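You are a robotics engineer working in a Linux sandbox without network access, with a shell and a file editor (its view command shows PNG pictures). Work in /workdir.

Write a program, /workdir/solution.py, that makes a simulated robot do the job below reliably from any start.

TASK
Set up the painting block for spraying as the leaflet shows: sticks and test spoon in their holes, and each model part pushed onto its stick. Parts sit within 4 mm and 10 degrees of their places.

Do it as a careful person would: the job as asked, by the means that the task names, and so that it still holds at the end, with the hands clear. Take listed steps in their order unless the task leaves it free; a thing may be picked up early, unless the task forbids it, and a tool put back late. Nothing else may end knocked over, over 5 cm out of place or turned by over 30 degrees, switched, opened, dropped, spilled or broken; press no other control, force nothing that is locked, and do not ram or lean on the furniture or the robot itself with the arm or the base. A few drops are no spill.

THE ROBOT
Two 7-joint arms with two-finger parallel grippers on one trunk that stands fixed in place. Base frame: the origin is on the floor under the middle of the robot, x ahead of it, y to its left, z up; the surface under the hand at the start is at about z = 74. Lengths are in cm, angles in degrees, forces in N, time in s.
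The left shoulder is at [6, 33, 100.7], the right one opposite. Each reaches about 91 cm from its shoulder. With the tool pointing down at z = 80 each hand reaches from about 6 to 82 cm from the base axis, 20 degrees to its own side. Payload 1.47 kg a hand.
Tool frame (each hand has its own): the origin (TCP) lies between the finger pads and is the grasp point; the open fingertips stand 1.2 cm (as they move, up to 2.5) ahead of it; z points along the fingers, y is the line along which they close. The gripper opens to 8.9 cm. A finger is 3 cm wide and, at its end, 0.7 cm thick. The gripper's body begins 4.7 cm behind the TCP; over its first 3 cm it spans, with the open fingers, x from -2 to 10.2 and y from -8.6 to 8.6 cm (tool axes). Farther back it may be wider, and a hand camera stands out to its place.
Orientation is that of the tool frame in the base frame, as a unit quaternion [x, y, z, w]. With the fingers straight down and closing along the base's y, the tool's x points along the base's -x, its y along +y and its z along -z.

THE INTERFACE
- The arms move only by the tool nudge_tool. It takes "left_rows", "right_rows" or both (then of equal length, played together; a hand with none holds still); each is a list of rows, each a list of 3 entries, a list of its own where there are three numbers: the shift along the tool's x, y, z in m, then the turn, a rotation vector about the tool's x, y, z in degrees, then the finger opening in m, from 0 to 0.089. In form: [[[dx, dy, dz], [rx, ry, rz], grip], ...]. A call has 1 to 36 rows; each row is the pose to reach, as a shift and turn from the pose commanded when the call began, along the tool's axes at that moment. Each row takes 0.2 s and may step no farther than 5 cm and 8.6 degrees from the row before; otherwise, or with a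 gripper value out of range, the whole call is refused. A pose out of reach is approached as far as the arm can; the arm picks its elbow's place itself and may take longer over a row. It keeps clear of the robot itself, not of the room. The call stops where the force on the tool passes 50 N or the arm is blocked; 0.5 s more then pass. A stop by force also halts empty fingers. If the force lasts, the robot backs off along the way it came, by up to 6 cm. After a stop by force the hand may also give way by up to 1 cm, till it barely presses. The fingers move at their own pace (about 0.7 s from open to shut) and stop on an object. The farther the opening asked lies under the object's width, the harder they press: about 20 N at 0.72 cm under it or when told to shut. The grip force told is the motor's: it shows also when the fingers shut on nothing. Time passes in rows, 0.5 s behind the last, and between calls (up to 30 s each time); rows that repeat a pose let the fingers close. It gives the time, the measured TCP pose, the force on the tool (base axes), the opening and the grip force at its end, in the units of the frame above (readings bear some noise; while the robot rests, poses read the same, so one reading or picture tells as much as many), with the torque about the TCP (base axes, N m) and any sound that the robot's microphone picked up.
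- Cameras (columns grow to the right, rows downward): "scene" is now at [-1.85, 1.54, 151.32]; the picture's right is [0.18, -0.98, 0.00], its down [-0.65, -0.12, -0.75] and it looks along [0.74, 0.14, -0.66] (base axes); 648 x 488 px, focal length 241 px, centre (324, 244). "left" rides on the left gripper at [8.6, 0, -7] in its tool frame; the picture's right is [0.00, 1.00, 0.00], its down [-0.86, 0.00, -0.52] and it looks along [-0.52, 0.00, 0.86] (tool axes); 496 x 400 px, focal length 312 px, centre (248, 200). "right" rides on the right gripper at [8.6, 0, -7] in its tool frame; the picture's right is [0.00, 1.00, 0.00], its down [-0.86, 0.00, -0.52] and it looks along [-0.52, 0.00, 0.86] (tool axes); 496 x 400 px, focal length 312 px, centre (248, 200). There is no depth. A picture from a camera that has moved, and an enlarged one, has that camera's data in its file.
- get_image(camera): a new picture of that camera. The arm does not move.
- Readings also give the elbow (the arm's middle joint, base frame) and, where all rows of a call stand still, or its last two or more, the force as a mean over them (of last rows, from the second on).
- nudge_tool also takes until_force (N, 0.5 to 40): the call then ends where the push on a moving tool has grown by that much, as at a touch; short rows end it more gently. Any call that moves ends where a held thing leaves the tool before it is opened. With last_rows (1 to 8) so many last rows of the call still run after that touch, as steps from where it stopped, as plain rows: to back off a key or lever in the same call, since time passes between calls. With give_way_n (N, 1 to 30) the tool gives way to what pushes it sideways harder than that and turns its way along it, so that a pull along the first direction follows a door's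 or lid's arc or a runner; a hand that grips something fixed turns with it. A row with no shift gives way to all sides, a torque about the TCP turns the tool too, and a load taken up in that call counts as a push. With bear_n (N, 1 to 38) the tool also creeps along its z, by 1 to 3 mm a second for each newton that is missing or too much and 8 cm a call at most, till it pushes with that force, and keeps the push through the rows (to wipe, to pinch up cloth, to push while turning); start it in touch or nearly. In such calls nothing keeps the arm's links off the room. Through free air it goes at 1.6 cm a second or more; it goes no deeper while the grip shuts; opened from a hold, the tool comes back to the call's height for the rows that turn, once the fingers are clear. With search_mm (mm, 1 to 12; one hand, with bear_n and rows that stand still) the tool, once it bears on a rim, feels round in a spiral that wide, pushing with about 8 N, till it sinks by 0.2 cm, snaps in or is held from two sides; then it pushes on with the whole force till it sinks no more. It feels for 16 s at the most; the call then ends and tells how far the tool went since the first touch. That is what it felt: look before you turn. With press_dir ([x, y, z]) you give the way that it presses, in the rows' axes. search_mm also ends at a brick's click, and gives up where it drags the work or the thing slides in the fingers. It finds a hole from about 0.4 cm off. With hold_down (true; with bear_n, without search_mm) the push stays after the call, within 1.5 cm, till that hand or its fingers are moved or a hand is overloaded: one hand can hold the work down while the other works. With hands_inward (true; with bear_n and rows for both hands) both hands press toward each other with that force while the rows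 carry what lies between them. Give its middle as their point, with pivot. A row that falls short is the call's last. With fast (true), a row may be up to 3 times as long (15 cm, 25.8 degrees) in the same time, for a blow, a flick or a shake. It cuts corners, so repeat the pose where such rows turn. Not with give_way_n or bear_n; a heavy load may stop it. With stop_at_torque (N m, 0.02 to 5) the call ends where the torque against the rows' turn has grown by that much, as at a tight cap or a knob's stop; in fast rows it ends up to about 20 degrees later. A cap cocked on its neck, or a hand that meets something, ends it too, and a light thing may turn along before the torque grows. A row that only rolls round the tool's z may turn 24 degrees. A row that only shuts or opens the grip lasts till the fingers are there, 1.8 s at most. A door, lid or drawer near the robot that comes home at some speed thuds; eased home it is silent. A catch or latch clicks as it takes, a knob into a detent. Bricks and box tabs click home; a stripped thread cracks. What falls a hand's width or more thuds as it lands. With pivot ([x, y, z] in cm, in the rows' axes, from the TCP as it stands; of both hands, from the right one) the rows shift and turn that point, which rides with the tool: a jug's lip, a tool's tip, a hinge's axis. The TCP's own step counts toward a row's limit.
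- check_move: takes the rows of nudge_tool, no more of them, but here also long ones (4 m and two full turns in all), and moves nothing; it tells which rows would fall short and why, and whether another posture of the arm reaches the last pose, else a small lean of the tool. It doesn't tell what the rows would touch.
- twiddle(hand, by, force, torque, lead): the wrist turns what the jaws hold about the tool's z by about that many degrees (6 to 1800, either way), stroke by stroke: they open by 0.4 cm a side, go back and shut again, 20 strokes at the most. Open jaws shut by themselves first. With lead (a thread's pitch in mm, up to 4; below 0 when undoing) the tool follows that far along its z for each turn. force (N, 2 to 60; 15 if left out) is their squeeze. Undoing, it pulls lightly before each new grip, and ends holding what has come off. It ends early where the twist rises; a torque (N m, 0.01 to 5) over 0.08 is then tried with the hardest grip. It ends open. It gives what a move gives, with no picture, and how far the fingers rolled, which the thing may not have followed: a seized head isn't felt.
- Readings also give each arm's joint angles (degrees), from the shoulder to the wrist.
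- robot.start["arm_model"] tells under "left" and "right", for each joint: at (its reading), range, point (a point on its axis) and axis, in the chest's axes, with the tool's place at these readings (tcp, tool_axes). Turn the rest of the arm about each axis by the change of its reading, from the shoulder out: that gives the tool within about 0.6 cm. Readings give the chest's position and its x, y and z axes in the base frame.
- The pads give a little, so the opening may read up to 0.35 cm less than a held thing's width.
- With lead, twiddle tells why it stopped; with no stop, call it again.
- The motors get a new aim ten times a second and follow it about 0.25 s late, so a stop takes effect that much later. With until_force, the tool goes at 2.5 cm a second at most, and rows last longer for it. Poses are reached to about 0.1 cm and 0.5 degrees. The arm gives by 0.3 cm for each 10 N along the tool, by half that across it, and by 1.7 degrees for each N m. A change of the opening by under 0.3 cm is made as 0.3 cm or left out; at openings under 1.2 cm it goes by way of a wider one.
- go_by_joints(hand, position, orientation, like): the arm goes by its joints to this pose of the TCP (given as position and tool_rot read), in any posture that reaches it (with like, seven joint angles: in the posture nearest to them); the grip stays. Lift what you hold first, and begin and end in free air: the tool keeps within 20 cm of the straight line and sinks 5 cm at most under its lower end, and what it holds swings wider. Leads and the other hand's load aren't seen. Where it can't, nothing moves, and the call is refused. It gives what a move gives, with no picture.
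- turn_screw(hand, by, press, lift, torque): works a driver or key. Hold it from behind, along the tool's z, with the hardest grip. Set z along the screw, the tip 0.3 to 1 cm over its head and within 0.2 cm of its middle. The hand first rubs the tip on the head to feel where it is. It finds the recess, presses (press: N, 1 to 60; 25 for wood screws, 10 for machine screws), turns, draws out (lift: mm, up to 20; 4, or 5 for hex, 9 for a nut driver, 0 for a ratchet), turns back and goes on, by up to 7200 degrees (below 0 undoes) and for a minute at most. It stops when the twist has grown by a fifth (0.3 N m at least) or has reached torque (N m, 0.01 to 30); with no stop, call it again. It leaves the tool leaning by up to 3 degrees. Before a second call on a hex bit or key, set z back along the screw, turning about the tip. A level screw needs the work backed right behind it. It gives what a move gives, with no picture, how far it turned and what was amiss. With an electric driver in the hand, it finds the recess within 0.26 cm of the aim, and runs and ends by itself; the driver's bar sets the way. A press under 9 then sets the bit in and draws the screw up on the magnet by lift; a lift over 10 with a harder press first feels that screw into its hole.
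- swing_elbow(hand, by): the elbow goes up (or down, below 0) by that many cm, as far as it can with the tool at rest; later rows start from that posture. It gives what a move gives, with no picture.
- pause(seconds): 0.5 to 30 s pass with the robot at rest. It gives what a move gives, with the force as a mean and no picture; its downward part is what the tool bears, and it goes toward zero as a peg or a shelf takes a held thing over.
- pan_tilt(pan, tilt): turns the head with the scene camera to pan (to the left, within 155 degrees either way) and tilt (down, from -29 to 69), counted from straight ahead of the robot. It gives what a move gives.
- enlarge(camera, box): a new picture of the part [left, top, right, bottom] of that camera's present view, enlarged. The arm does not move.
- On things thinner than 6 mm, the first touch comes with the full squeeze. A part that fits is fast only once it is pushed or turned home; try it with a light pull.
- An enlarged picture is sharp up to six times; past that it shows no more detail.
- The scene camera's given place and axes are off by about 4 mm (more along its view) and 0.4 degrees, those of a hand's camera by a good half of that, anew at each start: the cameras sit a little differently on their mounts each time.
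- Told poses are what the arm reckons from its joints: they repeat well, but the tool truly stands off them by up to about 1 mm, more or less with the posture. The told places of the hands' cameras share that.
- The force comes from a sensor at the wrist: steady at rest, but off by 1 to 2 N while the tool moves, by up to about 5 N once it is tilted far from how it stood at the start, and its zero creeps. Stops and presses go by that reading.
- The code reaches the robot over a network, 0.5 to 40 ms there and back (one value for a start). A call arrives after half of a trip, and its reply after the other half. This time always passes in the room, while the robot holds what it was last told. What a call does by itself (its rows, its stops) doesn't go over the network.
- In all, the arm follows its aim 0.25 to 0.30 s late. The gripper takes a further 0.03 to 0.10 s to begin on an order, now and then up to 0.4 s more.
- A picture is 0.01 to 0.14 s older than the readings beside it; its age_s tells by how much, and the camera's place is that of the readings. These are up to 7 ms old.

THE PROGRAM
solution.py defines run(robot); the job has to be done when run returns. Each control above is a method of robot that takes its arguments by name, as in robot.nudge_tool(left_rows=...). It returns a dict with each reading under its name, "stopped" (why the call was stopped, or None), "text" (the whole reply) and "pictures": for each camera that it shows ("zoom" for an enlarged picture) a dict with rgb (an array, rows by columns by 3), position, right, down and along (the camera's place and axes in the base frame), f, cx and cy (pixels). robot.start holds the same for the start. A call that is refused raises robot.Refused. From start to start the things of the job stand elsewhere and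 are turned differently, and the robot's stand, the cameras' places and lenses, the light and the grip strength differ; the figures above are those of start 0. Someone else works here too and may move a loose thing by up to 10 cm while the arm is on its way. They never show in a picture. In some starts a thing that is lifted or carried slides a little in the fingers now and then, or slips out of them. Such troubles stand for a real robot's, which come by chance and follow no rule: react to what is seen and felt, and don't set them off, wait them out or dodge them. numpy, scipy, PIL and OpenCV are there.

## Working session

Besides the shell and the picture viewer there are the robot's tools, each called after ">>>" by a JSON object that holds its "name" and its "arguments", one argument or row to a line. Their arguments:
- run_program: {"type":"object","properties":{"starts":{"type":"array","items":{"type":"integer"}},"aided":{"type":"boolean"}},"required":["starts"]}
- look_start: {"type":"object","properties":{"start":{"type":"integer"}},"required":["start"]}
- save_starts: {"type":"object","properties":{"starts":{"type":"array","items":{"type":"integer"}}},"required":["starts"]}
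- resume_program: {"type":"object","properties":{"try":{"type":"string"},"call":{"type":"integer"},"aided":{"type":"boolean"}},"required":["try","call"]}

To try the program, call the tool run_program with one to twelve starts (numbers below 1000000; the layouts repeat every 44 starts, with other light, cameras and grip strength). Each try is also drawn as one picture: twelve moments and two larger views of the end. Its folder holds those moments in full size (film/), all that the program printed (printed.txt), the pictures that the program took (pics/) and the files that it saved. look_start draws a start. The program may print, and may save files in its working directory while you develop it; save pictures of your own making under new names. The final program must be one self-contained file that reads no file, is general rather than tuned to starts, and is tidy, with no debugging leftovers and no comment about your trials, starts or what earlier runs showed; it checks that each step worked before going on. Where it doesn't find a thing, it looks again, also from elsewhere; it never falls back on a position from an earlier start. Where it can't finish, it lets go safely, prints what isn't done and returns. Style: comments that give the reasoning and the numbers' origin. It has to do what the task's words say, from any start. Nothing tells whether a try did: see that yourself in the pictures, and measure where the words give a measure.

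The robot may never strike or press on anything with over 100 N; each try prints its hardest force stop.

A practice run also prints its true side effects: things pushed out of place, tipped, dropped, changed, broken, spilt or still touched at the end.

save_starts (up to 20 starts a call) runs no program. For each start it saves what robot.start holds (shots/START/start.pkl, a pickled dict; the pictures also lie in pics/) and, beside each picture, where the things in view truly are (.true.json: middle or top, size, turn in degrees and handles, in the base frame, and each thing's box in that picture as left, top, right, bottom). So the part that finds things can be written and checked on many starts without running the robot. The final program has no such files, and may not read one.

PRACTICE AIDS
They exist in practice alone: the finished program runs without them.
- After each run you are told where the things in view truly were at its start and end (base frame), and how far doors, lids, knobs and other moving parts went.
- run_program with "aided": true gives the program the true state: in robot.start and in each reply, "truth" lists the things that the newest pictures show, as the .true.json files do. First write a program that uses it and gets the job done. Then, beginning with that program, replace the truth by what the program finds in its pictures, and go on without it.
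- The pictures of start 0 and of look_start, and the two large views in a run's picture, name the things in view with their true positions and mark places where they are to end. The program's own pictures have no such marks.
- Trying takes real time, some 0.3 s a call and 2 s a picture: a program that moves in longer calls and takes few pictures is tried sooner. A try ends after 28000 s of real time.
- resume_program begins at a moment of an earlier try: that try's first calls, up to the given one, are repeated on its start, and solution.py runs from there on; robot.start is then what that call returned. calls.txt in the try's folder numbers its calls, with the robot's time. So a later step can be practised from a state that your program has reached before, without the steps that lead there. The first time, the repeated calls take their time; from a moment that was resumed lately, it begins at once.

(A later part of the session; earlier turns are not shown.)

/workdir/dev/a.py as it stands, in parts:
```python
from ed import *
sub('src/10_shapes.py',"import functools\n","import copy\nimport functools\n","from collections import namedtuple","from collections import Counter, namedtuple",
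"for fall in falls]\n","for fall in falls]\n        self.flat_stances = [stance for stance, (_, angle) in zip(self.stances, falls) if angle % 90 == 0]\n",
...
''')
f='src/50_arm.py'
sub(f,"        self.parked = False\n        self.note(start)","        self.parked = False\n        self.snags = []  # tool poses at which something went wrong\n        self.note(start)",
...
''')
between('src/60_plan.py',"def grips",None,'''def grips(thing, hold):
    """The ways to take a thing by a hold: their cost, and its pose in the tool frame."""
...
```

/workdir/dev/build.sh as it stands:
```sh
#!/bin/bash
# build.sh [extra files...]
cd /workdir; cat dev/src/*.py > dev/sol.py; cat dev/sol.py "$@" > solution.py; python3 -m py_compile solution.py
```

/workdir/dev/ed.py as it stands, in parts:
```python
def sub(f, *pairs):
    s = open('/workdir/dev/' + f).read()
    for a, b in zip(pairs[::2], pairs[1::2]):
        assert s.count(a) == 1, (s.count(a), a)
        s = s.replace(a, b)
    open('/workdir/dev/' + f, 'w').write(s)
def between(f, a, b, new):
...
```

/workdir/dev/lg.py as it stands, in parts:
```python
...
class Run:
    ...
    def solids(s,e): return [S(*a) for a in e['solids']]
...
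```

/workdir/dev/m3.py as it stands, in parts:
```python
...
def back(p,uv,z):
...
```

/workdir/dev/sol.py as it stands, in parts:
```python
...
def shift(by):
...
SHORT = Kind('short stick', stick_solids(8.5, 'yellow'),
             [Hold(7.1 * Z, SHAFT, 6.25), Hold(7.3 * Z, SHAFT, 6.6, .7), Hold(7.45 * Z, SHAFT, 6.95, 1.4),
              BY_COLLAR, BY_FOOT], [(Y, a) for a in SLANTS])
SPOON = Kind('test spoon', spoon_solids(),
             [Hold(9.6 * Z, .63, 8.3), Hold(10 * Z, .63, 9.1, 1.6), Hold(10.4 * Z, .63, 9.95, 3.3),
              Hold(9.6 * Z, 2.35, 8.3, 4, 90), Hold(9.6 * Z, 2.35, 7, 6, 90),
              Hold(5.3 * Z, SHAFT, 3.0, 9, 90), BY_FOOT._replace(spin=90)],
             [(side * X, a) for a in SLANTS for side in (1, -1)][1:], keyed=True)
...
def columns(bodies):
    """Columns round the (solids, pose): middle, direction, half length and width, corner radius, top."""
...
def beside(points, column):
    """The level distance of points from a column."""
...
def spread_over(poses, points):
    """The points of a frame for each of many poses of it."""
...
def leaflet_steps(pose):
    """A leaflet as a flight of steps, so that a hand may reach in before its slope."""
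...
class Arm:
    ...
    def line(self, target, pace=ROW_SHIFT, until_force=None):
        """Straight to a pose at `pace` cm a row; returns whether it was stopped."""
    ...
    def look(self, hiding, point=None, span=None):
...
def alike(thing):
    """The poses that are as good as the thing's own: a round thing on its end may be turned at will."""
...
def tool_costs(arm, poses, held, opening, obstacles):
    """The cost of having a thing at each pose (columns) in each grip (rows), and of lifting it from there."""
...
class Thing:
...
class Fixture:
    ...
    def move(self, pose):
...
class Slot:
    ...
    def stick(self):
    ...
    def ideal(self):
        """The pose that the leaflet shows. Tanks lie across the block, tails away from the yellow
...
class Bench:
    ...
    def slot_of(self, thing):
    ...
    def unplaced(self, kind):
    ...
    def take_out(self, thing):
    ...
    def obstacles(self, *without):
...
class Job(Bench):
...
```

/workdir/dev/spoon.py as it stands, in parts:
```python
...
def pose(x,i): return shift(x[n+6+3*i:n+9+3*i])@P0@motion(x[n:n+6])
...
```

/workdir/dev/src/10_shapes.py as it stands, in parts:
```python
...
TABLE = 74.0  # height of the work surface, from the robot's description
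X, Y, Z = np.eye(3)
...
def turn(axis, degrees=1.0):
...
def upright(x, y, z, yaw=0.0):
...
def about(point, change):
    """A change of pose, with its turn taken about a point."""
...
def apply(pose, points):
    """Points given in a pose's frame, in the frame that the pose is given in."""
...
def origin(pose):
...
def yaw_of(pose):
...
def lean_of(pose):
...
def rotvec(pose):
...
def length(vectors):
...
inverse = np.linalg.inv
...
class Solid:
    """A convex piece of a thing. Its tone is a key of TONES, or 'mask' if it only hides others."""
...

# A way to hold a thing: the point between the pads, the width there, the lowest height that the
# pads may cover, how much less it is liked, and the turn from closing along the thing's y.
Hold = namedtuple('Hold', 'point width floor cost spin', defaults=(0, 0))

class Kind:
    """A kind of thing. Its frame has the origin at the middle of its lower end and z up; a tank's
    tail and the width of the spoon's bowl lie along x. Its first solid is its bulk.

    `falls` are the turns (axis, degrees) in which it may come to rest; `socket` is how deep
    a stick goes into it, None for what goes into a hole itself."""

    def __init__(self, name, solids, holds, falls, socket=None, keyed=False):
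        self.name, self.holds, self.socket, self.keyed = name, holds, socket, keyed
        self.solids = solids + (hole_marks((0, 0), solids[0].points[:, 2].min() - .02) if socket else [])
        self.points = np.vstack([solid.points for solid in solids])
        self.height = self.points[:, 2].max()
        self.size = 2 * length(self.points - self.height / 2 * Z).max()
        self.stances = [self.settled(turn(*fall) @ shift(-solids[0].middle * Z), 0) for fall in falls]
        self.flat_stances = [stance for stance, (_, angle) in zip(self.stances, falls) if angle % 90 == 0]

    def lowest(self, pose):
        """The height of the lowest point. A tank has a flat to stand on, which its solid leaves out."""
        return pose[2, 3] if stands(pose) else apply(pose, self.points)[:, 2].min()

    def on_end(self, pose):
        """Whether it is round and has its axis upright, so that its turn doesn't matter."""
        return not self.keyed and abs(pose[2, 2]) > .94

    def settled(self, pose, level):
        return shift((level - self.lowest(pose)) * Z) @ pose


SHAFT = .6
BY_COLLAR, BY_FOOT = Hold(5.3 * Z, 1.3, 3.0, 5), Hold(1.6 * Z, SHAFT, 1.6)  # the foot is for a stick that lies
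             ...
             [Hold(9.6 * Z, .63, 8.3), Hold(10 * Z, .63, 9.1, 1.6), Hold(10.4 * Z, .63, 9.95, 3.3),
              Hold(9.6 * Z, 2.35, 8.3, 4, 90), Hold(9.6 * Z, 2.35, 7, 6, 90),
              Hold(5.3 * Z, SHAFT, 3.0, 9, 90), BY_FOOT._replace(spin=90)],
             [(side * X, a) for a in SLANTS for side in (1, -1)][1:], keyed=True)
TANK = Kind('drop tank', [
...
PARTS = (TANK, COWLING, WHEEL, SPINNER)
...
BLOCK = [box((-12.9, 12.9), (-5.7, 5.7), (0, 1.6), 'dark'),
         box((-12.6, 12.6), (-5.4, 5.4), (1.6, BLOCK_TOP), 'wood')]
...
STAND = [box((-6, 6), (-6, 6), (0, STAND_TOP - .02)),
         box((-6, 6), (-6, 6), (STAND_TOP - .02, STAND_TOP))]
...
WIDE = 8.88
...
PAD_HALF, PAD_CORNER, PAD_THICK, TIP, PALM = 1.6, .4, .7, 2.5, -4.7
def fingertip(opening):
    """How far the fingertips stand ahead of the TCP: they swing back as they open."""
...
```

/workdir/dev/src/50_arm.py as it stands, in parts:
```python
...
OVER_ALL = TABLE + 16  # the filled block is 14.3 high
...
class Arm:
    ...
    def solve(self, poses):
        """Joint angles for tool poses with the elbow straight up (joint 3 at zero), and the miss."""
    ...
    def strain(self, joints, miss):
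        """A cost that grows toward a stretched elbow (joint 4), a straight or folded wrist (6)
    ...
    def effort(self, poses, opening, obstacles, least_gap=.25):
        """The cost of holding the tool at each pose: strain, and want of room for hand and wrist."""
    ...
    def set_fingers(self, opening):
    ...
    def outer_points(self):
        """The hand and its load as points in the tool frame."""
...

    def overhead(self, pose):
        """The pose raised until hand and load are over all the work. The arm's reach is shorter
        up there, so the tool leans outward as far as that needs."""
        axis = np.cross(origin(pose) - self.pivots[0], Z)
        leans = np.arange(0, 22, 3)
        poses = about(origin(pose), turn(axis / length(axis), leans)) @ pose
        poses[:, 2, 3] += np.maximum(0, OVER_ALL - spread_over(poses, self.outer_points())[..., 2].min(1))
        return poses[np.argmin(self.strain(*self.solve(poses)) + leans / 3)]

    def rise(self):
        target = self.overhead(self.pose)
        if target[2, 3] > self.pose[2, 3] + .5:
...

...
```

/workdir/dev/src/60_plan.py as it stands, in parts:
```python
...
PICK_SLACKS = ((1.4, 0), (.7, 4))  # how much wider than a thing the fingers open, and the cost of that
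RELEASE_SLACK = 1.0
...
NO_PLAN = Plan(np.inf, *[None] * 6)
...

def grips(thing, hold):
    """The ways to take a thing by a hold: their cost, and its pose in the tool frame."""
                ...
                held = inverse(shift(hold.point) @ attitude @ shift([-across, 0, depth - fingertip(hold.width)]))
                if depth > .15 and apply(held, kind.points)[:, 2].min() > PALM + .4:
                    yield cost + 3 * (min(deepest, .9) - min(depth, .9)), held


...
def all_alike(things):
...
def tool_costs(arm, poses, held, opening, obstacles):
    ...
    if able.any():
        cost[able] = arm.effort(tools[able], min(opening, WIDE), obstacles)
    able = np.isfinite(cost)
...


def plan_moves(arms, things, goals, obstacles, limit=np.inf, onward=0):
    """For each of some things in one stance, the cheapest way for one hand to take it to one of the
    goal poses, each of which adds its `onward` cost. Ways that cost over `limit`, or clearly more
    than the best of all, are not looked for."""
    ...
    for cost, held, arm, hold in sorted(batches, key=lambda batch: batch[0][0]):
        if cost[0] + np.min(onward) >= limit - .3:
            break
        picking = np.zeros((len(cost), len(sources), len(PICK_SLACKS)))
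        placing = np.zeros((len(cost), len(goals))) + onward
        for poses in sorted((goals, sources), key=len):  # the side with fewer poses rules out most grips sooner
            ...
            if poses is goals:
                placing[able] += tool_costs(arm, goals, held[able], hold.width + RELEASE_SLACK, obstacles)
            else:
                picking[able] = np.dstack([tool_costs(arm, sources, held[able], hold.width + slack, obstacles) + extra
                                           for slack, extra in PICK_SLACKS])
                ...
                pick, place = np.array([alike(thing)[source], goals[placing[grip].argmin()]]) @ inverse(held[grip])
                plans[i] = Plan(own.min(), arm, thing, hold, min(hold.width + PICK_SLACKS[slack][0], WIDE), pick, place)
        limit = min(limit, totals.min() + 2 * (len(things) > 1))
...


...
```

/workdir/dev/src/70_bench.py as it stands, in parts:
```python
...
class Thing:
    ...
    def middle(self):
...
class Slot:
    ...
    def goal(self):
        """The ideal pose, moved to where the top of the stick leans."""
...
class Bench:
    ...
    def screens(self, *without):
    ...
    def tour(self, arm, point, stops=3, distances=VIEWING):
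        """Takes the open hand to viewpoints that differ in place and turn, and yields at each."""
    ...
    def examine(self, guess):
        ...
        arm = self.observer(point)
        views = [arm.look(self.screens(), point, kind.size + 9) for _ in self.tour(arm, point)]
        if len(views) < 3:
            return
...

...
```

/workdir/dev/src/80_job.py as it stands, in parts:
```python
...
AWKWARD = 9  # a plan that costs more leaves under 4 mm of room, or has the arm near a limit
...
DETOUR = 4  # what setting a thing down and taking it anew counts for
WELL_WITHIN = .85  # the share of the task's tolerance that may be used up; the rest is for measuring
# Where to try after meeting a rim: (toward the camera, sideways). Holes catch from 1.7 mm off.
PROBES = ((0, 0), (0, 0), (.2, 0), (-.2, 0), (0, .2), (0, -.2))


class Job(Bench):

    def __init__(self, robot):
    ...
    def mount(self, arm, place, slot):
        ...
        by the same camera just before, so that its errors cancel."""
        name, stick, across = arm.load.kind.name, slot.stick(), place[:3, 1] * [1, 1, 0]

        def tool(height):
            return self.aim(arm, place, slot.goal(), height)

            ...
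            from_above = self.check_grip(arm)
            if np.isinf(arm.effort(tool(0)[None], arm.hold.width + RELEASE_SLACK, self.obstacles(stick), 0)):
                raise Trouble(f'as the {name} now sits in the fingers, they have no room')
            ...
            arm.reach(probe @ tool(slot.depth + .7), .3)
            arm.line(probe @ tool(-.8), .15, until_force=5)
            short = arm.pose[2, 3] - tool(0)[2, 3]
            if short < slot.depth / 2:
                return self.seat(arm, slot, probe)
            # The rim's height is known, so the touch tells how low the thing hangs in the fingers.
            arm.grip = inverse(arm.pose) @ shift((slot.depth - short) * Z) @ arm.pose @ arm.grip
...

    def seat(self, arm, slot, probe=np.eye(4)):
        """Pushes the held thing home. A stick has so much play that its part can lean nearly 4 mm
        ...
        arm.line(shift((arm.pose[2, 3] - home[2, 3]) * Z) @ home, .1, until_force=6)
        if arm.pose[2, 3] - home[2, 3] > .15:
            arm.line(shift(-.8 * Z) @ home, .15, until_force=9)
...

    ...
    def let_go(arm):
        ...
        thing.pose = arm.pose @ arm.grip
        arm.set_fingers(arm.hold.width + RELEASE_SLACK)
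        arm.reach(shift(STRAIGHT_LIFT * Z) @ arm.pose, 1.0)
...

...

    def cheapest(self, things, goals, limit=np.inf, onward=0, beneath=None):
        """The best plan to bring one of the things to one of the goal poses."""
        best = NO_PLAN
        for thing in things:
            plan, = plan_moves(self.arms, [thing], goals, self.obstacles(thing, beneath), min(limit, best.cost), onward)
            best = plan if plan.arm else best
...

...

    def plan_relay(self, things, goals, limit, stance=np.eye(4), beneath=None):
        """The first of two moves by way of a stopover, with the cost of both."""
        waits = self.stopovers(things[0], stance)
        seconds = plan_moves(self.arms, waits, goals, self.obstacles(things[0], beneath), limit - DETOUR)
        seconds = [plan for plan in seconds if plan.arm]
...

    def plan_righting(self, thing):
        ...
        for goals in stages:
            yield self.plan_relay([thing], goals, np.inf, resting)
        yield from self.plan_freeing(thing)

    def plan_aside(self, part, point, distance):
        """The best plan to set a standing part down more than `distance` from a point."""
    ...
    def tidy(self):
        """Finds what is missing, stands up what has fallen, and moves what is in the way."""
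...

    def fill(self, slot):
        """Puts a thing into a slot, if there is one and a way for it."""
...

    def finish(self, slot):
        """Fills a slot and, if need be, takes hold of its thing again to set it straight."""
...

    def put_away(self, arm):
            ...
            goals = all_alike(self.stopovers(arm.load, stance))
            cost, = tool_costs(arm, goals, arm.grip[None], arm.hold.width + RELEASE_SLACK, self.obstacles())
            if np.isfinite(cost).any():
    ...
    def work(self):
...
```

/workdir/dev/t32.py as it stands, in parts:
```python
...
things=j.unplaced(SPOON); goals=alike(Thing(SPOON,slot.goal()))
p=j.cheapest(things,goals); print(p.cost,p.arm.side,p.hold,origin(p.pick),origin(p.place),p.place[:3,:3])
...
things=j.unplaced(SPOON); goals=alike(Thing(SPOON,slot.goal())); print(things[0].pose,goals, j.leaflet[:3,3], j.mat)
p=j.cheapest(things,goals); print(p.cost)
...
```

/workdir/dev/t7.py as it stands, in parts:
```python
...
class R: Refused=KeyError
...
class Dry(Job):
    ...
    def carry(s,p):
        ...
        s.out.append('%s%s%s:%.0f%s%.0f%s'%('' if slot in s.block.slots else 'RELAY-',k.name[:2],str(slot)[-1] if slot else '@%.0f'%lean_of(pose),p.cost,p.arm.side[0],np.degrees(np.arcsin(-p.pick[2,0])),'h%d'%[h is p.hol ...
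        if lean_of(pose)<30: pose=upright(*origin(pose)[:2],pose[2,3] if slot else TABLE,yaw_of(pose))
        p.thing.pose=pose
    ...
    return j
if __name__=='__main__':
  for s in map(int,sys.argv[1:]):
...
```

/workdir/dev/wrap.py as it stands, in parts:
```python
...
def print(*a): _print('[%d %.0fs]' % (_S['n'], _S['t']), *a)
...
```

```bash
cd /workdir/dev; cp -r src /tmp/src_022; cat > /tmp/e.py <<'EOF'
import sys; sys.path.insert(0,'/workdir/dev')
from ed import *
between('src/10_shapes.py','# A way to hold a thing:','class Kind:','''class Hold(namedtuple('Hold', 'point width floor cost spin bulge', defaults=(0, 0, 0))):
    """A way to hold a thing: the point between the pads, the width there, the lowest height that the
    pads may cover, how much less it is liked, the turn from closing along the thing's y, and how
    much wider the thing is higher up, where the fingers have to pass."""

    def opening(self, slack):
        return min(self.width + self.bulge + slack, WIDE)


''')
sub('src/10_shapes.py',
'''              Hold(9.6 * Z, 2.35, 8.3, 4, 90), Hold(9.6 * Z, 2.35, 7, 6, 90),
              Hold(5.3 * Z, SHAFT, 3.0, 9, 90), BY_FOOT._replace(spin=90)],
''','''              Hold(9.6 * Z, 2.35, 8.3, 4, 90), Hold(9.6 * Z, 2.35, 7, 6, 90), BY_FOOT._replace(spin=90)]
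             + [Hold(5.8 * Z, SHAFT, 3.3, 9, spin, 1.8 * np.sin(np.radians(spin))) for spin in range(0, 180, 30)],
''')
sub('src/60_plan.py',
'''                if depth > .15 and apply(held, kind.points)[:, 2].min() > PALM + .4:
''','''                if depth > .15 and fits_in_hand(apply(held, kind.points), hold.width):
''',
'''def grips(thing, hold):''','''def fits_in_hand(points, width):
    """Whether a thing's points, in the tool frame, stay off the palm and let the pads close to a width."""
    x, y, z = points.T
    between_pads = (np.abs(x) < PAD_HALF) & (z < fingertip(width))
    return z.min() > PALM + .4 and np.all(np.abs(y[between_pads]) < width / 2 + .1)


def grips(thing, hold):''',
'cost[able] = arm.effort(tools[able], min(opening, WIDE), obstacles)','cost[able] = arm.effort(tools[able], opening, obstacles)',
'held[able], hold.width + RELEASE_SLACK, obstacles)','held[able], hold.opening(RELEASE_SLACK), obstacles)',
'held[able], hold.width + slack, obstacles) + extra','held[able], hold.opening(slack), obstacles) + extra',
'min(hold.width + PICK_SLACKS[slack][0], WIDE)','hold.opening(PICK_SLACKS[slack][0])')
sub('src/80_job.py',
'tool(0)[None], arm.hold.width + RELEASE_SLACK,','tool(0)[None], arm.hold.opening(RELEASE_SLACK),',
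'arm.set_fingers(arm.hold.width + RELEASE_SLACK)','arm.set_fingers(arm.hold.opening(RELEASE_SLACK))',
'arm.grip[None], arm.hold.width + RELEASE_SLACK,','arm.grip[None], arm.hold.opening(RELEASE_SLACK),',
'''WELL_WITHIN = .85  # the share of the task's tolerance that may be used up; the rest is for measuring''',
'''WELL_WITHIN = .75  # the share of the task's 4 mm that may be used up: a measurement is good to 1 mm''')
between('src/50_arm.py','    def overhead(self, pose):','    def rise(self):','''    def overhead(self, pose):
        """The pose raised until hand and load are over all the work. The arm's reach is shorter
        up there, so they lean toward the shoulder, about their lower end, as far as that needs."""
        points, axis = self.outer_points(), np.cross(origin(pose) - self.pivots[0], Z)
        leans = np.arange(0, 43, 3)
        poses = about(min(apply(pose, points), key=Z.dot), turn(axis / length(axis), leans)) @ pose
        poses[:, 2, 3] += np.maximum(0, OVER_ALL - spread_over(poses, points)[..., 2].min(1))
        return poses[np.argmin(self.strain(*self.solve(poses)) + leans / 3)]

''')
EOF
python3 /tmp/e.py && ./build.sh dev/wrap.py
cat > t34.py <<'EOF'
from t7 import *
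def layout(seed):
    g=np.random.default_rng(seed); U=g.uniform
    r=R(); r.start=pickle.load(open('../shots/0/start.pkl','rb')); j=Chk(r); j.out=[]; j.order=[]; j.notes=[]
    j.mat=m=np.array([U(50,71.5),U(0,22),TABLE]); j.leaflet=upright(m[0]+U(18.5,22),m[1]+U(-1,1),TABLE,U(-4,4))
    def pts(b): return np.vstack([apply(p,s.points) for S,p in b for s in S])
    def gap(a,b): return min(beside(pts(a),c).min() for c in columns(b))
    while True:
        j.block.move(upright(m[0]+U(-6,10),m[1]+U(-6,7),TABLE,U(-180,180)))
        j.stand.move(upright(m[0]+U(-12,8),m[1]+U(18,25),TABLE,U(-102,-78)))
        B,S=[(BLOCK[:1],j.block.pose)],[(STAND[:1],j.stand.pose)]
        if min(gap(B,S),gap(S,B))>1.5 and gap(B,[leaflet_steps(j.leaflet)])>2: break
    for kind in PARTS*2:
        while True:
            t=Thing(kind,upright(m[0]+U(-17,22),m[1]+U(-32,19 if g.random()<.4 else 0),TABLE,U(0,360)))
            if min(beside(apply(t.pose,kind.points),c).min() for c in j.obstacles())>2.3: j.things.append(t); break
    return j
class Chk(Dry):
    def carry(s,p):
        if p.hold:
            a=p.arm
            for nm,P,load,op in (('a',p.pick,0,p.opening),('b',p.pick,1,0),('c',p.place,1,0),('d',p.place,0,p.hold.opening(1))):
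                a.load=p.thing if load else None; a.hold=p.hold; a.grip=inverse(p.pick)@p.thing.pose; a.opening=op; a.width=max(op,p.hold.width)
                o=a.overhead(P); st=a.strain(*a.solve(o[None]))[0]; lean=length(rotvec(inverse(P)@o))
                if not np.isfinite(st) or lean>16: s.out.append('[%s lean %.0f%s]'%(nm,lean,'' if np.isfinite(st) else ' UNREACH'))
            a.load=None
        Dry.carry(s,p)
        sl=s.slot_of(p.thing)
        if sl in s.block.slots: s.order.append(s.block.slots.index(sl))
if __name__=='__main__':
  for s in map(int,sys.argv[1:]):
    j=layout(s); t0=time.time()
    try: j.work()
    except StopIteration: pass
    miss=[str(x) for x in j.block.slots if not x.thing]
    import re
    odd=[o for o in j.out if not re.match(r'^\w\w\d:[0-8][lr]',o)]
    print(s,'blk',origin(j.block.pose)[:2].round(0),round(yaw_of(j.block.pose)),*odd,'t%.0f'%(time.time()-t0),'MISSING %s'%miss if miss else '',flush=True)
EOF
export OMP_NUM_THREADS=1; (timeout 560 python3 t34.py $(seq 0 13) > /tmp/a.txt 2>&1 & (python3 t32.py > /tmp/c.txt 2>&1; timeout 500 python3 t34.py $(seq 14 26) > /tmp/b.txt 2>&1); wait); tail -26 /tmp/c.txt; cat /tmp/a.txt /tmp/b.txt
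```

```text
  [-0.42  0.91 -0.   13.  ]
  [ 0.    0.    1.   74.8 ]
  [ 0.    0.    0.    1.  ]]] [90.48 13.96 74.01] [69.9 15.8 74. ]
inf
right 9.6 0 84 place 0 inf pick 0 inf both inf
right 10.0 0 78 place 0 inf pick 0 inf both inf
right 10.4 0 70 place 0 inf pick 0 inf both inf
right 9.6 90 84 place 0 inf pick 0 inf both inf
right 9.6 90 96 place 0 inf pick 0 inf both inf
right 5.8 0 42 place 0 inf pick 0 inf both inf
right 5.8 30 12 place 0 inf pick 0 inf both inf
right 5.8 60 14 place 0 inf pick 0 inf both inf
right 5.8 90 16 place 0 inf pick 0 inf both inf
right 5.8 120 14 place 0 inf pick 0 inf both inf
right 5.8 150 12 place 0 inf pick 0 inf both inf
left 9.6 0 84 place 0 inf pick 65 0.0 both inf
left 10.0 0 78 place 0 inf pick 58 1.6 both inf
left 10.4 0 70 place 0 inf pick 52 3.3 both inf
left 9.6 90 84 place 0 inf pick 34 4.3 both inf
left 9.6 90 96 place 0 inf pick 38 6.3 both inf
left 5.8 0 42 place 0 inf pick 11 12.9 both inf
left 5.8 30 12 place 0 inf pick 0 inf both inf
left 5.8 60 14 place 4 23.1 pick 0 inf both inf
left 5.8 90 16 place 0 inf pick 2 19.0 both inf
left 5.8 120 14 place 0 inf pick 0 inf both inf
left 5.8 150 12 place 0 inf pick 0 inf both inf
0 blk [72.  8.] 83 RELAY-dr@0:6r10 sh2:11l-15h2 RELAY-sp@0:9r24 t100 MISSING ['short stick 1', 'wheel 1']
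1 blk [64. 19.] 104 RELAY-wh@0:0l-10 t29 
2 blk [52.  6.] 61 t27 
3 blk [54.  5.] 31 t26 
4 blk [66. 12.] -2 RELAY-wh@0:5l-40 co2:10r-40 t30 
5 blk [67. 17.] -164 RELAY-dr@0:9r-32 co2:13r-56 t33 
6 blk [64. 11.] 14 DRAG[ 3.9 -1. ]:7r-40 RELAY-dr@0:19r-40h3 t42 
7 blk [71. 14.] 116 t49 MISSING ['short stick 1', 'wheel 1']
8 blk [57. 21.] -46 t25 
9 blk [64.  0.] 119 te1:9l-5h3 sh4:9l10 RELAY-sp@0:7r-20 RELAY-sp@0:9r-32 t76 
10 blk [70.  6.] 91 RELAY-sp@0:6l-40 DRAG[-0.8 -2.9]:-0l-20 RELAY-dr@0:10l-20h3 RELAY-wh@0:9r-40 sh2:10l-10h2 RELAY-sp@0:8r-26 t99 MISSING ['short stick 1', 'wheel 1']
14 blk [69. 11.] -169 t29 
15 blk [63. 19.] 160 RELAY-wh@0:6r-20 t33 
16 blk [67.  5.] 69 RELAY-sp@0:1l-20 RELAY-dr@0:6r-20 t66 
17 blk [72. -1.] 179 RELAY-dr@0:16r-10 dr1:10r-40h3 sh1:19l-56h2 RELAY-wh@0:21r-0 wh1:17l-56 t50 
18 blk [62. 18.] 28 t25 
19 blk [60. 20.] 41 RELAY-sp@0:12r-26 t29 
20 blk [51.  5.] 175 RELAY-co@0:0l-10 t34 
21 blk [61. 11.] -10 RELAY-sp@0:7l-40 t29 
22 blk [53.  5.] -61 t26 
23 blk [73. 11.] -102 RELAY-dr@0:7r-15 t25 
24 blk [60. 14.] -149 t27 
25 blk [54. -4.] 79 t32 
26 blk [60. 12.] 7 t29 
```

```bash
cd /workdir/dev; export OMP_NUM_THREADS=1; cat > t35.py <<'EOF'
# placement feasibility only: for block poses, each slot with all earlier ones filled
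from t34 import *
def place_cost(j,slot,h,best=np.inf):
    th=Thing(slot.kind,shift(h*Z)@slot.ideal()); obs=j.obstacles(slot.stick()); goals=alike(th); tag=''
    for hold in slot.kind.holds:
        o=sorted(grips(th,hold),key=lambda x:x[0])
        for a in j.arms:
            for i in range(0,len(o),12):
                c,held=map(np.array,zip(*o[i:i+12]))
                if c[0]>=best or best<6: break
                t=(c[:,None]+tool_costs(a,goals,held,hold.opening(1),obs)).min()
                if t<best: best=t
    return best
def scene(x,y,yaw):
    r=R(); r.start=START; j=Chk(r); j.mat=np.array([x-4,y,TABLE]); j.leaflet=upright(x+16,y,TABLE,0)
    j.block.move(upright(x,y,TABLE,yaw)); j.stand.move(upright(x-6,y+24,TABLE,-90)); return j
START=pickle.load(open('../shots/0/start.pkl','rb'))
if __name__=='__main__':
  for a in sys.argv[1:]:
    x,y=map(float,a.split(','))
    for yaw in range(-180,180,20):
        j=scene(x,y,yaw); out=[]
        for slot in j.block.slots:
            c=place_cost(j,slot,0)
            if c>12:
                out.append('%s%s:%.0f/%.0f'%(slot.kind.name[:2],str(slot)[-1],c,place_cost(j,slot,slot.depth*.55)))
            if slot.kind in PARTS: t=Thing(slot.kind,slot.ideal()); j.things.append(t)
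            else: t=j.unplaced(slot.kind)[0]; j.take_out(t); t.pose=slot.ideal()
            slot.thing=t
        if out: print(x,y,yaw,*out,flush=True)
EOF
(timeout 560 python3 t35.py 70,2 74,18 66,8 > /tmp/a.txt 2>&1 & timeout 560 python3 t35.py 70,10 74,8 70,19 > /tmp/b.txt 2>&1; wait); cat /tmp/a.txt /tmp/b.txt
```

```text
70.0 2.0 -180 sh1:15/13 wh1:13/13
70.0 2.0 -20 te1:20/9
70.0 2.0 0 te1:24/8
70.0 2.0 20 te1:inf/8
70.0 2.0 40 te1:inf/9 sp2:16/5
70.0 2.0 60 te1:21/9
70.0 2.0 120 sh1:inf/6 sh2:12/3
70.0 2.0 140 sh1:inf/inf wh1:inf/5
70.0 2.0 160 sh1:inf/17 wh1:inf/inf
74.0 18.0 -180 sh1:inf/14 wh1:inf/inf
74.0 18.0 -40 te1:16/6
74.0 18.0 -20 te1:17/6
74.0 18.0 0 te1:17/6 sp2:16/5
74.0 18.0 20 te1:16/6 sh4:15/6 sp2:20/6
74.0 18.0 40 te1:15/6
74.0 18.0 60 te1:15/7
74.0 18.0 100 sh1:inf/7
74.0 18.0 120 sh1:inf/inf wh1:inf/8
74.0 18.0 140 sh1:inf/inf wh1:inf/inf
74.0 18.0 160 sh1:inf/20 wh1:inf/inf
66.0 8.0 160 wh1:17/14
70.0 10.0 -20 te1:12/5
70.0 10.0 0 te1:12/5
70.0 10.0 20 te1:12/6
70.0 10.0 100 sh1:14/6
70.0 10.0 120 sh1:inf/11 wh1:inf/5
70.0 10.0 140 sh1:inf/22 wh1:inf/inf
70.0 10.0 160 sh1:inf/17 wh1:inf/inf
74.0 8.0 -180 sh1:inf/14 wh1:inf/inf
74.0 8.0 -40 te1:20/8
74.0 8.0 -20 te1:29/8
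74.0 8.0 0 te1:inf/8
74.0 8.0 20 te1:inf/9 sh3:inf/10 sh4:19/8 sp2:inf/10
74.0 8.0 40 te1:inf/12 sh3:14/6 sh4:inf/5 sp2:inf/6
74.0 8.0 60 te1:inf/12 sp2:15/5
74.0 8.0 80 te1:14/9 sh1:13/6 sh2:13/3
74.0 8.0 100 sh1:inf/10 sh2:inf/3 wh1:inf/4 sp1:inf/5
74.0 8.0 120 sh1:inf/inf sh2:inf/5 wh1:inf/12 sp1:inf/6
74.0 8.0 140 sh1:inf/inf sh2:16/6 wh1:inf/inf sp1:inf/7
74.0 8.0 160 sh1:inf/20 wh1:inf/inf
70.0 19.0 -180 wh1:13/13
70.0 19.0 140 sh1:inf/12
70.0 19.0 160 wh1:inf/inf
```

```bash
cd /workdir/dev; grep -n "DROPS\|shroud" src/*.py | head; cat > /tmp/e.py <<'EOF'
import sys; sys.path.insert(0,'/workdir/dev')
from ed import *
sub('src/80_job.py',
'''PROBES = ((0, 0), (0, 0), (.2, 0), (-.2, 0), (0, .2), (0, -.2))
''','''PROBES = ((0, 0), (0, 0), (.2, 0), (-.2, 0), (0, .2), (0, -.2))
# The fits are loose, so a hand that has no room to follow a thing home may let it slide the rest:
# the shares of the depth that may be left, and their costs.
SLIDES, SLIDE_COSTS = np.array([0, .3, .55]), (0, 3, 5)
''',
'''        name, stick, across = arm.load.kind.name, slot.stick(), place[:3, 1] * [1, 1, 0]
''','''        name, stick, across = arm.load.kind.name, slot.stick(), place[:3, 1] * [1, 1, 0]
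        planned = (place @ arm.grip - slot.goal())[2, 3]
        slide = min(SLIDES * slot.depth, key=lambda height: abs(height - planned))
''',
'''            if np.isinf(arm.effort(tool(0)[None], arm.hold''','''            if np.isinf(arm.effort(tool(slide)[None], arm.hold''',
'''            arm.line(probe @ tool(-.8), .15, until_force=5)
            short = arm.pose[2, 3] - tool(0)[2, 3]
            if short < slot.depth / 2:
                return self.seat(arm, slot, probe)
''','''            arm.line(probe @ tool(slide or -.8), .15, until_force=5)
            short = arm.pose[2, 3] - tool(0)[2, 3]
            if short < (slot.depth + slide) / 2:
                return self.seat(arm, slot, probe, slide)
''',
'def seat(self, arm, slot, probe=np.eye(4)):','def seat(self, arm, slot, probe=np.eye(4), slide=0):',
'        if arm.pose[2, 3] - home[2, 3] > .15:','        if not slide and arm.pose[2, 3] - home[2, 3] > .15:',
'''    def plan_relay(self, things, goals, limit, stance=np.eye(4), beneath=None):''',
'''    def plan_relay(self, things, goals, limit=np.inf, extra=0, beneath=None, stance=np.eye(4)):''',
'''self.obstacles(things[0], beneath), limit - DETOUR)''','''self.obstacles(things[0], beneath), limit - DETOUR, extra)''',
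'''self.plan_relay([thing], goals, np.inf, resting)''','''self.plan_relay([thing], goals, stance=resting)''',
'''    def cheapest(self, things, goals, limit=np.inf, onward=0, beneath=None):
        """The best plan to bring one of the things to one of the goal poses."""''',
'''    def cheapest(self, things, goals, limit=np.inf, extra=0, beneath=None):
        """The best plan to bring one of the things to one of the goal poses, each with its `extra` cost."""''',
'min(limit, best.cost), onward)','min(limit, best.cost), extra)')
between('src/80_job.py','    def fill(self, slot):','    def finish(self, slot):','''    def make_room(self, guest, stick):
        """Takes a part off the block again if no hand could get past it with a thing that is to come.
        The next round puts it back."""
        parts = [slot.thing for slot in self.block.slots if slot.under and slot.thing]
        for part in [None] + sorted(parts, key=lambda part: length(part.middle() - guest.middle()))[:3]:
            if plan_moves(self.arms, [guest], alike(guest), self.obstacles(stick, part))[0].arm:
                plan = self.plan_aside(part, part.middle(), 0) if part else NO_PLAN
                if plan.arm:
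                    self.carry(plan)
                return

    def fill(self, slot):
        """Puts a thing into a slot, if there is one and a way for it."""
        if not self.unplaced(slot.kind):
            self.tidy()
        things, stick = self.unplaced(slot.kind), slot.stick()
        if slot.thing or not things or (slot.under and not stick):
            return
        ends = [Thing(slot.kind, shift(height * Z) @ slot.goal()) for height in SLIDES * slot.depth]
        goals, extra = all_alike(ends), np.repeat(SLIDE_COSTS, len(alike(ends[0])))
        self.make_room(ends[-1], stick)
        plan = self.cheapest(things, goals, np.inf, extra, stick)
        if plan.cost > AWKWARD:
            relay = self.plan_relay(things, goals, plan.cost, extra, stick)
            if relay.arm:
                self.carry(relay)
                plan = self.cheapest([relay.thing], goals, np.inf, extra, stick)
        if plan.arm:
            self.carry(plan)

''')
s=open('/workdir/dev/src/60_plan.py').read()
s=s.replace('''limit=np.inf, onward=0):''','''limit=np.inf, extra=0):''').replace('adds its `onward` cost','adds its `extra` cost').replace('np.min(onward)','np.min(extra)').replace('len(goals))) + onward','len(goals))) + extra').replace('''obstacles) + extra
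                                           for slack, extra in PICK_SLACKS])''','''obstacles) + risk
                                           for slack, risk in PICK_SLACKS])''')
open('/workdir/dev/src/60_plan.py','w').write(s)
sub('src/10_shapes.py',
'''        self.points = np.vstack([solid.points for solid in solids])
''','''        self.shrouds = [Solid(solid.points + .5 * np.sign(solid.points - solid.middle)) for solid in solids[:2]]
        self.points = np.vstack([solid.points for solid in solids])
''')
sub('src/70_bench.py',
'''        views = [arm.look(self.screens(), point, kind.size + 9) for _ in self.tour(arm, point)]
''','''        # Known things are hidden with a margin, or the fit might settle on one of them.
        hiding = self.screens(*self.things) + [(thing.kind.shrouds, thing.pose) for thing in self.things]
        views = [arm.look(hiding, point, kind.size + 9) for _ in self.tour(arm, point)]
''')
sub('t7.py',"pose[2,3] if slot else TABLE,yaw_of(pose))","slot.ideal()[2,3] if slot else TABLE,yaw_of(pose))",
"        if lean_of(pose)<30: pose=","        if slot and pose[2,3]-slot.ideal()[2,3]>.2: s.out[-1]+='^%.1f'%(pose[2,3]-slot.ideal()[2,3])\n        if lean_of(pose)<30: pose=")
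sub('t34.py',"if not re.match(","if '^' in o or not re.match(")
EOF
python3 /tmp/e.py && ./build.sh dev/wrap.py; grep -n "onward" src/*.py | cut -c1-140
export OMP_NUM_THREADS=1; (timeout 560 python3 t34.py 0 7 10 17 9 11 12 13 27 28 29 > /tmp/a.txt 2>&1 & timeout 560 python3 t34.py $(seq 30 44) > /tmp/b.txt 2>&1; wait); cat /tmp/a.txt /tmp/b.txt
```

```text
src/80_job.py:193:        onward = [plan.cost + DETOUR for plan in seconds for _ in alike(plan.thing)]
src/80_job.py:194:        return self.cheapest(things, all_alike([plan.thing for plan in seconds]), limit, np.array(onward))
0 blk [72.  8.] 83 RELAY-dr@0:6r10 sh1:11l-20h1^0.8 sh2:6l-15h2^0.8 sh3:7l-15h1^0.8 RELAY-sp@0:9r24 t181 
7 blk [71. 14.] 116 sh1:19l-26^1.5 sh2:6l-15h2^0.8 wh1:9l-26^0.6 t195 
30 blk [54.  6.] -40 t56 
31 blk [64. -4.] -116 RELAY-wh@0:14r-48 RELAY-sp@0:2l-26 RELAY-dr@0:18r-47 te1:9l-5h3 t89 
32 blk [56. 14.] 149 t61 
33 blk [59. 16.] 16 t89 
34 blk [46. 18.] 153 t108 
35 blk [51. 10.] 147 t75 
36 blk [56.  6.] 94 t76 
```

```bash
cd /workdir/dev; cat > scen2.py <<'EOF'

_run2 = run
def run(robot):
    global SLIDE_COSTS
    c = [t for t in robot.start['truth'] if t['name'] == 'painting block'][0]['centre']
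    if abs(c[0] - 63.4) < .3 and abs(c[1] - 17.7) < .3: SLIDE_COSTS = (50, 50, 0)
    if abs(c[0] - 70.6) < .5 and abs(c[1] - 1.5) < .5:
        done = set()
        def mr(self, guest, stick):
            if guest.kind in (SPOON, SHORT) and guest.kind not in done:
                done.add(guest.kind)
                part = min([s.thing for s in self.block.slots if s.under and s.thing], key=lambda p: length(p.middle() - guest.middle()))
                self.carry(self.plan_aside(part, part.middle(), 0))
        Job.make_room = mr
    _run2(robot)
EOF
./build.sh dev/wrap.py dev/scen2.py; export OMP_NUM_THREADS=1; nohup python3 t34.py 10 17 9 11 12 13 27 28 29 $(seq 60 85) > /tmp/a.txt 2>&1 &
cd /workdir/dev; OMP_NUM_THREADS=1 nohup python3 t34.py $(seq 37 59) $(seq 86 99) > /tmp/b.txt 2>&1 &
sleep 2; echo ok
```

```text
ok
```

>>> {"name": "run_program", "arguments": {
  "starts": [3,8,11,15],
  "aided": true
}}

```text
start 3: the program ran to its end; ended at 879 s after 530 calls; force stops 0; side effects: none; picture: runs/023_start3/film.png
truly, at the start (base frame, cm): painting block middle [63.4, 17.7, 75.8], turned -90.0 degrees; short painting stick middle [55.4, 42.4, 78.8], turned -90.0 degrees; model wheel middle [52.4, 16.8, 74.7], turned 164.0 degrees; short painting stick middle [55.4, 38.2, 78.9], turned -90.0 degrees; model spinner middle [47.1, -10.2, 75.4], turned 153.0 degrees; short painting stick middle [55.4, 33.9, 78.9], turned -90.0 degrees; model wheel middle [45.4, 18.2, 74.7], turned -59.0 degrees; short painting stick middle [59.7, 42.5, 78.9], turned -90.0 degrees; model spinner middle [73.3, 12.0, 75.4], turned -100.0 degrees; tall painting stick middle [59.6, 33.8, 80.8], turned -90.0 degrees; primed drop tank middle [48.4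, 1.6, 75.1], turned -76.0 degrees; tall painting stick middle [63.9, 42.4, 80.8], turned -90.0 degrees; round cowling middle [49.8, 10.9, 75.1], turned 88.0 degrees; tall painting stick middle [63.9, 38.1, 80.8], turned -90.0 degrees; primed drop tank middle [78.0, -12.6, 75.1], turned -28.0 degrees; tall painting stick middle [63.9, 33.8, 80.8], turned -90.0 degrees
truly, at the end (base frame, cm): painting block middle [63.4, 17.7, 75.8], turned -90.0 degrees; short painting stick middle [60.4, 16.1, 79.0], turned -47.0 degrees; model wheel middle [60.3, 16.1, 82.8], turned -57.0 degrees; short painting stick middle [60.4, 22.0, 79.0], turned -16.0 degrees; model spinner middle [60.3, 22.0, 83.2], turned -45.0 degrees; short painting stick middle [60.5, 27.7, 79.0], turned -169.0 degrees; model wheel middle [60.4, 27.6, 82.8], turned -105.0 degrees; short painting stick middle [60.3, 10.3, 79.0], turned -171.0 degrees; model spinner middle [60.3, 10.2, 83.2], turned -146.0 degrees; tall painting stick middle [66.3, 16.2, 81.0], turned -94.0 degrees; primed drop tank middle [66.3, 27.8, 86.9], turned 0.0 degrees; tall painting stick middle [66.3, 10.3, 81.0], turned 152.0 degrees; round cowling middle [66.4, 21.7, 86.9], turned -52.0 degrees; tall painting stick middle [66.4, 27.8, 81.0], turned -92.0 degrees; primed drop tank middle [66.3, 16.2, 86.9], turned 1.0 degrees; tall painting stick middle [66.4, 21.8, 81.0], turned 14.0 degrees
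                                                                                                                                                                                                                                                                                                                                                                                                                                                                                                                                                                                                                                                                                                                                                                                                                                                                                                                                                                                                                                                                                                                                                                                                                                                                                                                                                                                                                                                                                                                                                                                                                                                                                                                                                                                                                                                                                                                                                                                                                                                                                                                                                                                                                                                                                                                                                                                                                                                                                                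                                                              
real 1373 cpu 236 calls 530 pics 169

start 8: the program ran to its end; ended at 1120 s after 610 calls; force stops 0; side effects: none; picture: runs/023_start8/film.png
truly, at the start (base frame, cm): painting block middle [70.6, 1.5, 75.8], turned 93.0 degrees; short painting stick middle [60.5, 30.5, 78.8], turned -102.0 degrees; model wheel middle [42.7, 5.7, 74.7], turned 17.0 degrees; short painting stick middle [59.6, 26.3, 78.9], turned -102.0 degrees; model spinner middle [53.3, 20.9, 75.4], turned 165.0 degrees; short painting stick middle [58.8, 22.1, 78.9], turned -102.0 degrees; model wheel middle [62.7, -17.3, 74.7], turned -37.0 degrees; short painting stick middle [64.7, 29.6, 78.9], turned -102.0 degrees; model spinner middle [46.1, 26.0, 75.4], turned -167.0 degrees; tall painting stick middle [62.9, 21.1, 80.8], turned -102.0 degrees; primed drop tank middle [82.3, -22.7, 75.1], turned 137.0 degrees; tall painting stick middle [68.9, 28.7, 80.8], turned -102.0 degrees; round cowling middle [57.0, 13.0, 75.1], turned -106.0 degrees; tall painting stick middle [68.0, 24.5, 80.8], turned -102.0 degrees; primed drop tank middle [51.9, -2.2, 75.1], turned 123.0 degrees; tall painting stick middle [67.1, 20.2, 80.8], turned -102.0 degrees
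truly, at the end (base frame, cm): painting block middle [70.6, 1.5, 75.8], turned 93.0 degrees; short painting stick middle [73.1, 9.1, 79.0], turned 123.0 degrees; model wheel middle [74.3, -8.2, 82.8], turned 61.0 degrees; short painting stick middle [73.8, -2.5, 79.0], turned -29.0 degrees; model spinner middle [73.0, 9.1, 83.2], turned -161.0 degrees; short painting stick middle [74.2, -8.2, 79.0], turned -166.0 degrees; model wheel middle [73.6, 3.2, 82.8], turned 16.0 degrees; short painting stick middle [73.5, 3.2, 79.0], turned -38.0 degrees; model spinner middle [73.9, -2.4, 83.2], turned -175.0 degrees; tall painting stick middle [67.1, 8.7, 81.0], turned 94.0 degrees; primed drop tank middle [67.7, 2.9, 86.9], turned -177.0 degrees; tall painting stick middle [68.3, -8.6, 81.0], turned 139.0 degrees; round cowling middle [67.0, 8.6, 86.9], turned -21.0 degrees; tall painting stick middle [67.8, -3.0, 81.0], turned 132.0 degrees; primed drop tank middle [68.4, -8.6, 86.9], turned -177.0 degrees; tall painting stick middle [67.6, 2.9, 81.0], turned -157.0 degrees
                                                                                                                                                                                                                                                                                                                                                                                                                                                                                                                                                                                                                                                                                                                                                                                                                                                                                                                                                                                                                                                                                                                                                                                                                                                                                                                                                             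                                                                                                                                                                                                                                                                                                                                                                                                                                                                                                                                                                                                                                                                                                                                                                                                                                                                                                                                                                                                                                                                                                                                                                                                 
real 1718 cpu 294 calls 610 pics 187

start 11: the program ran to its end; ended at 1006 s after 555 calls; force stops 0; side effects: none; picture: runs/023_start11/film.png
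truly, at the start (base frame, cm): painting block middle [73.2, 17.8, 75.8], turned -25.0 degrees; short painting stick middle [68.1, 42.1, 78.8], turned -100.0 degrees; model wheel middle [54.9, 24.1, 74.7], turned 110.0 degrees; short painting stick middle [67.4, 37.9, 78.9], turned -100.0 degrees; model spinner middle [84.9, -7.4, 75.4], turned -83.0 degrees; short painting stick middle [66.6, 33.7, 78.9], turned -100.0 degrees; model wheel middle [73.0, -4.0, 74.7], turned -127.0 degrees; short painting stick middle [72.4, 41.4, 78.9], turned -100.0 degrees; model spinner middle [73.7, -10.3, 75.4], turned -173.0 degrees; tall painting stick middle [70.8, 32.9, 80.8], turned -100.0 degrees; primed drop tank middle [83.2, 0.1, 75.1], turned -136.0 degrees; tall painting stick middle [76.6, 40.6, 80.8], turned -100.0 degrees; round cowling middle [61.8, -15.7, 75.1], turned -54.0 degrees; tall painting stick middle [75.8, 36.3, 80.8], turned -100.0 degrees; primed drop tank middle [56.5, -7.0, 75.1], turned -60.0 degrees; tall painting stick middle [75.0, 32.1, 80.8], turned -100.0 degrees
truly, at the end (base frame, cm): painting block middle [73.2, 17.8, 75.8], turned -25.0 degrees; model wheel middle [62.7, 19.4, 82.8], turned 49.0 degrees; short painting stick middle [73.3, 14.4, 79.0], turned 48.0 degrees; model spinner middle [78.5, 11.9, 83.2], turned -20.0 degrees; short painting stick middle [68.2, 16.9, 79.0], turned 65.0 degrees; model wheel middle [73.1, 14.4, 82.8], turned -32.0 degrees; short painting stick middle [78.6, 11.9, 79.0], turned -37.0 degrees; model spinner middle [68.2, 16.9, 83.2], turned -59.0 degrees; tall painting stick middle [81.2, 17.3, 81.0], turned -14.0 degrees; primed drop tank middle [76.0, 19.6, 86.9], turned 65.0 degrees;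 tall painting stick middle [65.4, 24.7, 81.0], turned 106.0 degrees; round cowling middle [81.1, 17.2, 86.9], turned 11.0 degrees; tall painting stick middle [70.7, 22.2, 81.0], turned -125.0 degrees; primed drop tank middle [65.5, 24.6, 86.9], turned 65.0 degrees; tall painting stick middle [75.9, 19.7, 81.0], turned -114.0 degrees; round cowling middle [70.8, 22.1, 86.9], turned 171.0 degrees
                                                                                                                                                                                                                                                                                                                                                                                                                                                                                                                                                                                                                                                                                                                                                                                                                                                                                                                                                                                                                                                                                                                                                                                                                                                                                                                                                                                                                                                                                                                                                                                                                                                                                                                                                                                                                                                                                                                                                                                                                                                                                 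                                                                                                                                                                                                                                                                                                                                                                                                                                                                             
real 1562 cpu 271 calls 555 pics 171

start 15: the program ran to its end; ended at 893 s after 508 calls; force stops 0; side effects: none; picture: runs/023_start15/film.png
truly, at the start (base frame, cm): painting block middle [69.8, 9.9, 75.8], turned -90.0 degrees; short painting stick middle [59.4, 37.9, 78.8], turned -93.0 degrees; model wheel middle [80.0, -9.2, 74.7], turned -52.0 degrees; short painting stick middle [59.2, 33.7, 78.9], turned -93.0 degrees; model spinner middle [57.4, -7.4, 75.4], turned -164.0 degrees; short painting stick middle [59.0, 29.4, 78.9], turned -93.0 degrees; model wheel middle [59.8, 23.3, 74.7], turned -39.0 degrees; short painting stick middle [63.7, 37.8, 78.9], turned -93.0 degrees; model spinner middle [51.0, 16.2, 75.4], turned 29.0 degrees; tall painting stick middle [63.2, 29.1, 80.8], turned -93.0 degrees; primed drop tank middle [66.6, -9.3, 75.1], turned -94.0 degrees; tall painting stick middle [67.9, 37.5, 80.8], turned -93.0 degrees; round cowling middle [52.8, 2.3, 75.1], turned 63.0 degrees; tall painting stick middle [67.7, 33.2, 80.8], turned -93.0 degrees; primed drop tank middle [89.1, -19.7, 75.1], turned -28.0 degrees; tall painting stick middle [67.5, 28.9, 80.8], turned -93.0 degrees
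truly, at the end (base frame, cm): painting block middle [69.8, 9.9, 75.8], turned -90.0 degrees; short painting stick middle [66.7, 8.2, 79.0], turned -40.0 degrees; model wheel middle [66.7, 8.1, 82.8], turned -72.0 degrees; short painting stick middle [66.7, 14.1, 79.0], turned -11.0 degrees; model spinner middle [66.9, 2.3, 83.2], turned -104.0 degrees; short painting stick middle [66.7, 19.9, 79.0], turned -178.0 degrees; model wheel middle [66.6, 20.0, 82.8], turned 11.0 degrees; short painting stick middle [66.9, 2.4, 79.0], turned -150.0 degrees; model spinner middle [66.7, 14.2, 83.2], turned 147.0 degrees; tall painting stick middle [72.7, 2.4, 81.0], turned -39.0 degrees; primed drop tank middle [72.5, 19.8, 86.9], turned 0.0 degrees; tall painting stick middle [72.7, 8.4, 81.0], turned 133.0 degrees; round cowling middle [72.6, 14.0, 86.9], turned 122.0 degrees; tall painting stick middle [72.6, 19.9, 81.0], turned 99.0 degrees; primed drop tank middle [72.7, 8.4, 86.9], turned 1.0 degrees; tall painting stick middle [72.7, 14.1, 81.0], turned -117.0 degrees
                                                                                                                                                                                                                                                                                                                                                                                                                                                                                                                                                                                                                                                                                                                                                                                                                                                                                                                                                                                                                                                                                                                                                                                                                                                                                                                                                                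                                                                                                                                                                                                                                                                                                                                                                                                                                                                                                                                                                                                                                                                                                                                                                                                                                                                                                                                                                                                                                                                                                                                                                                              
real 1400 cpu 235 calls 508 pics 160
```

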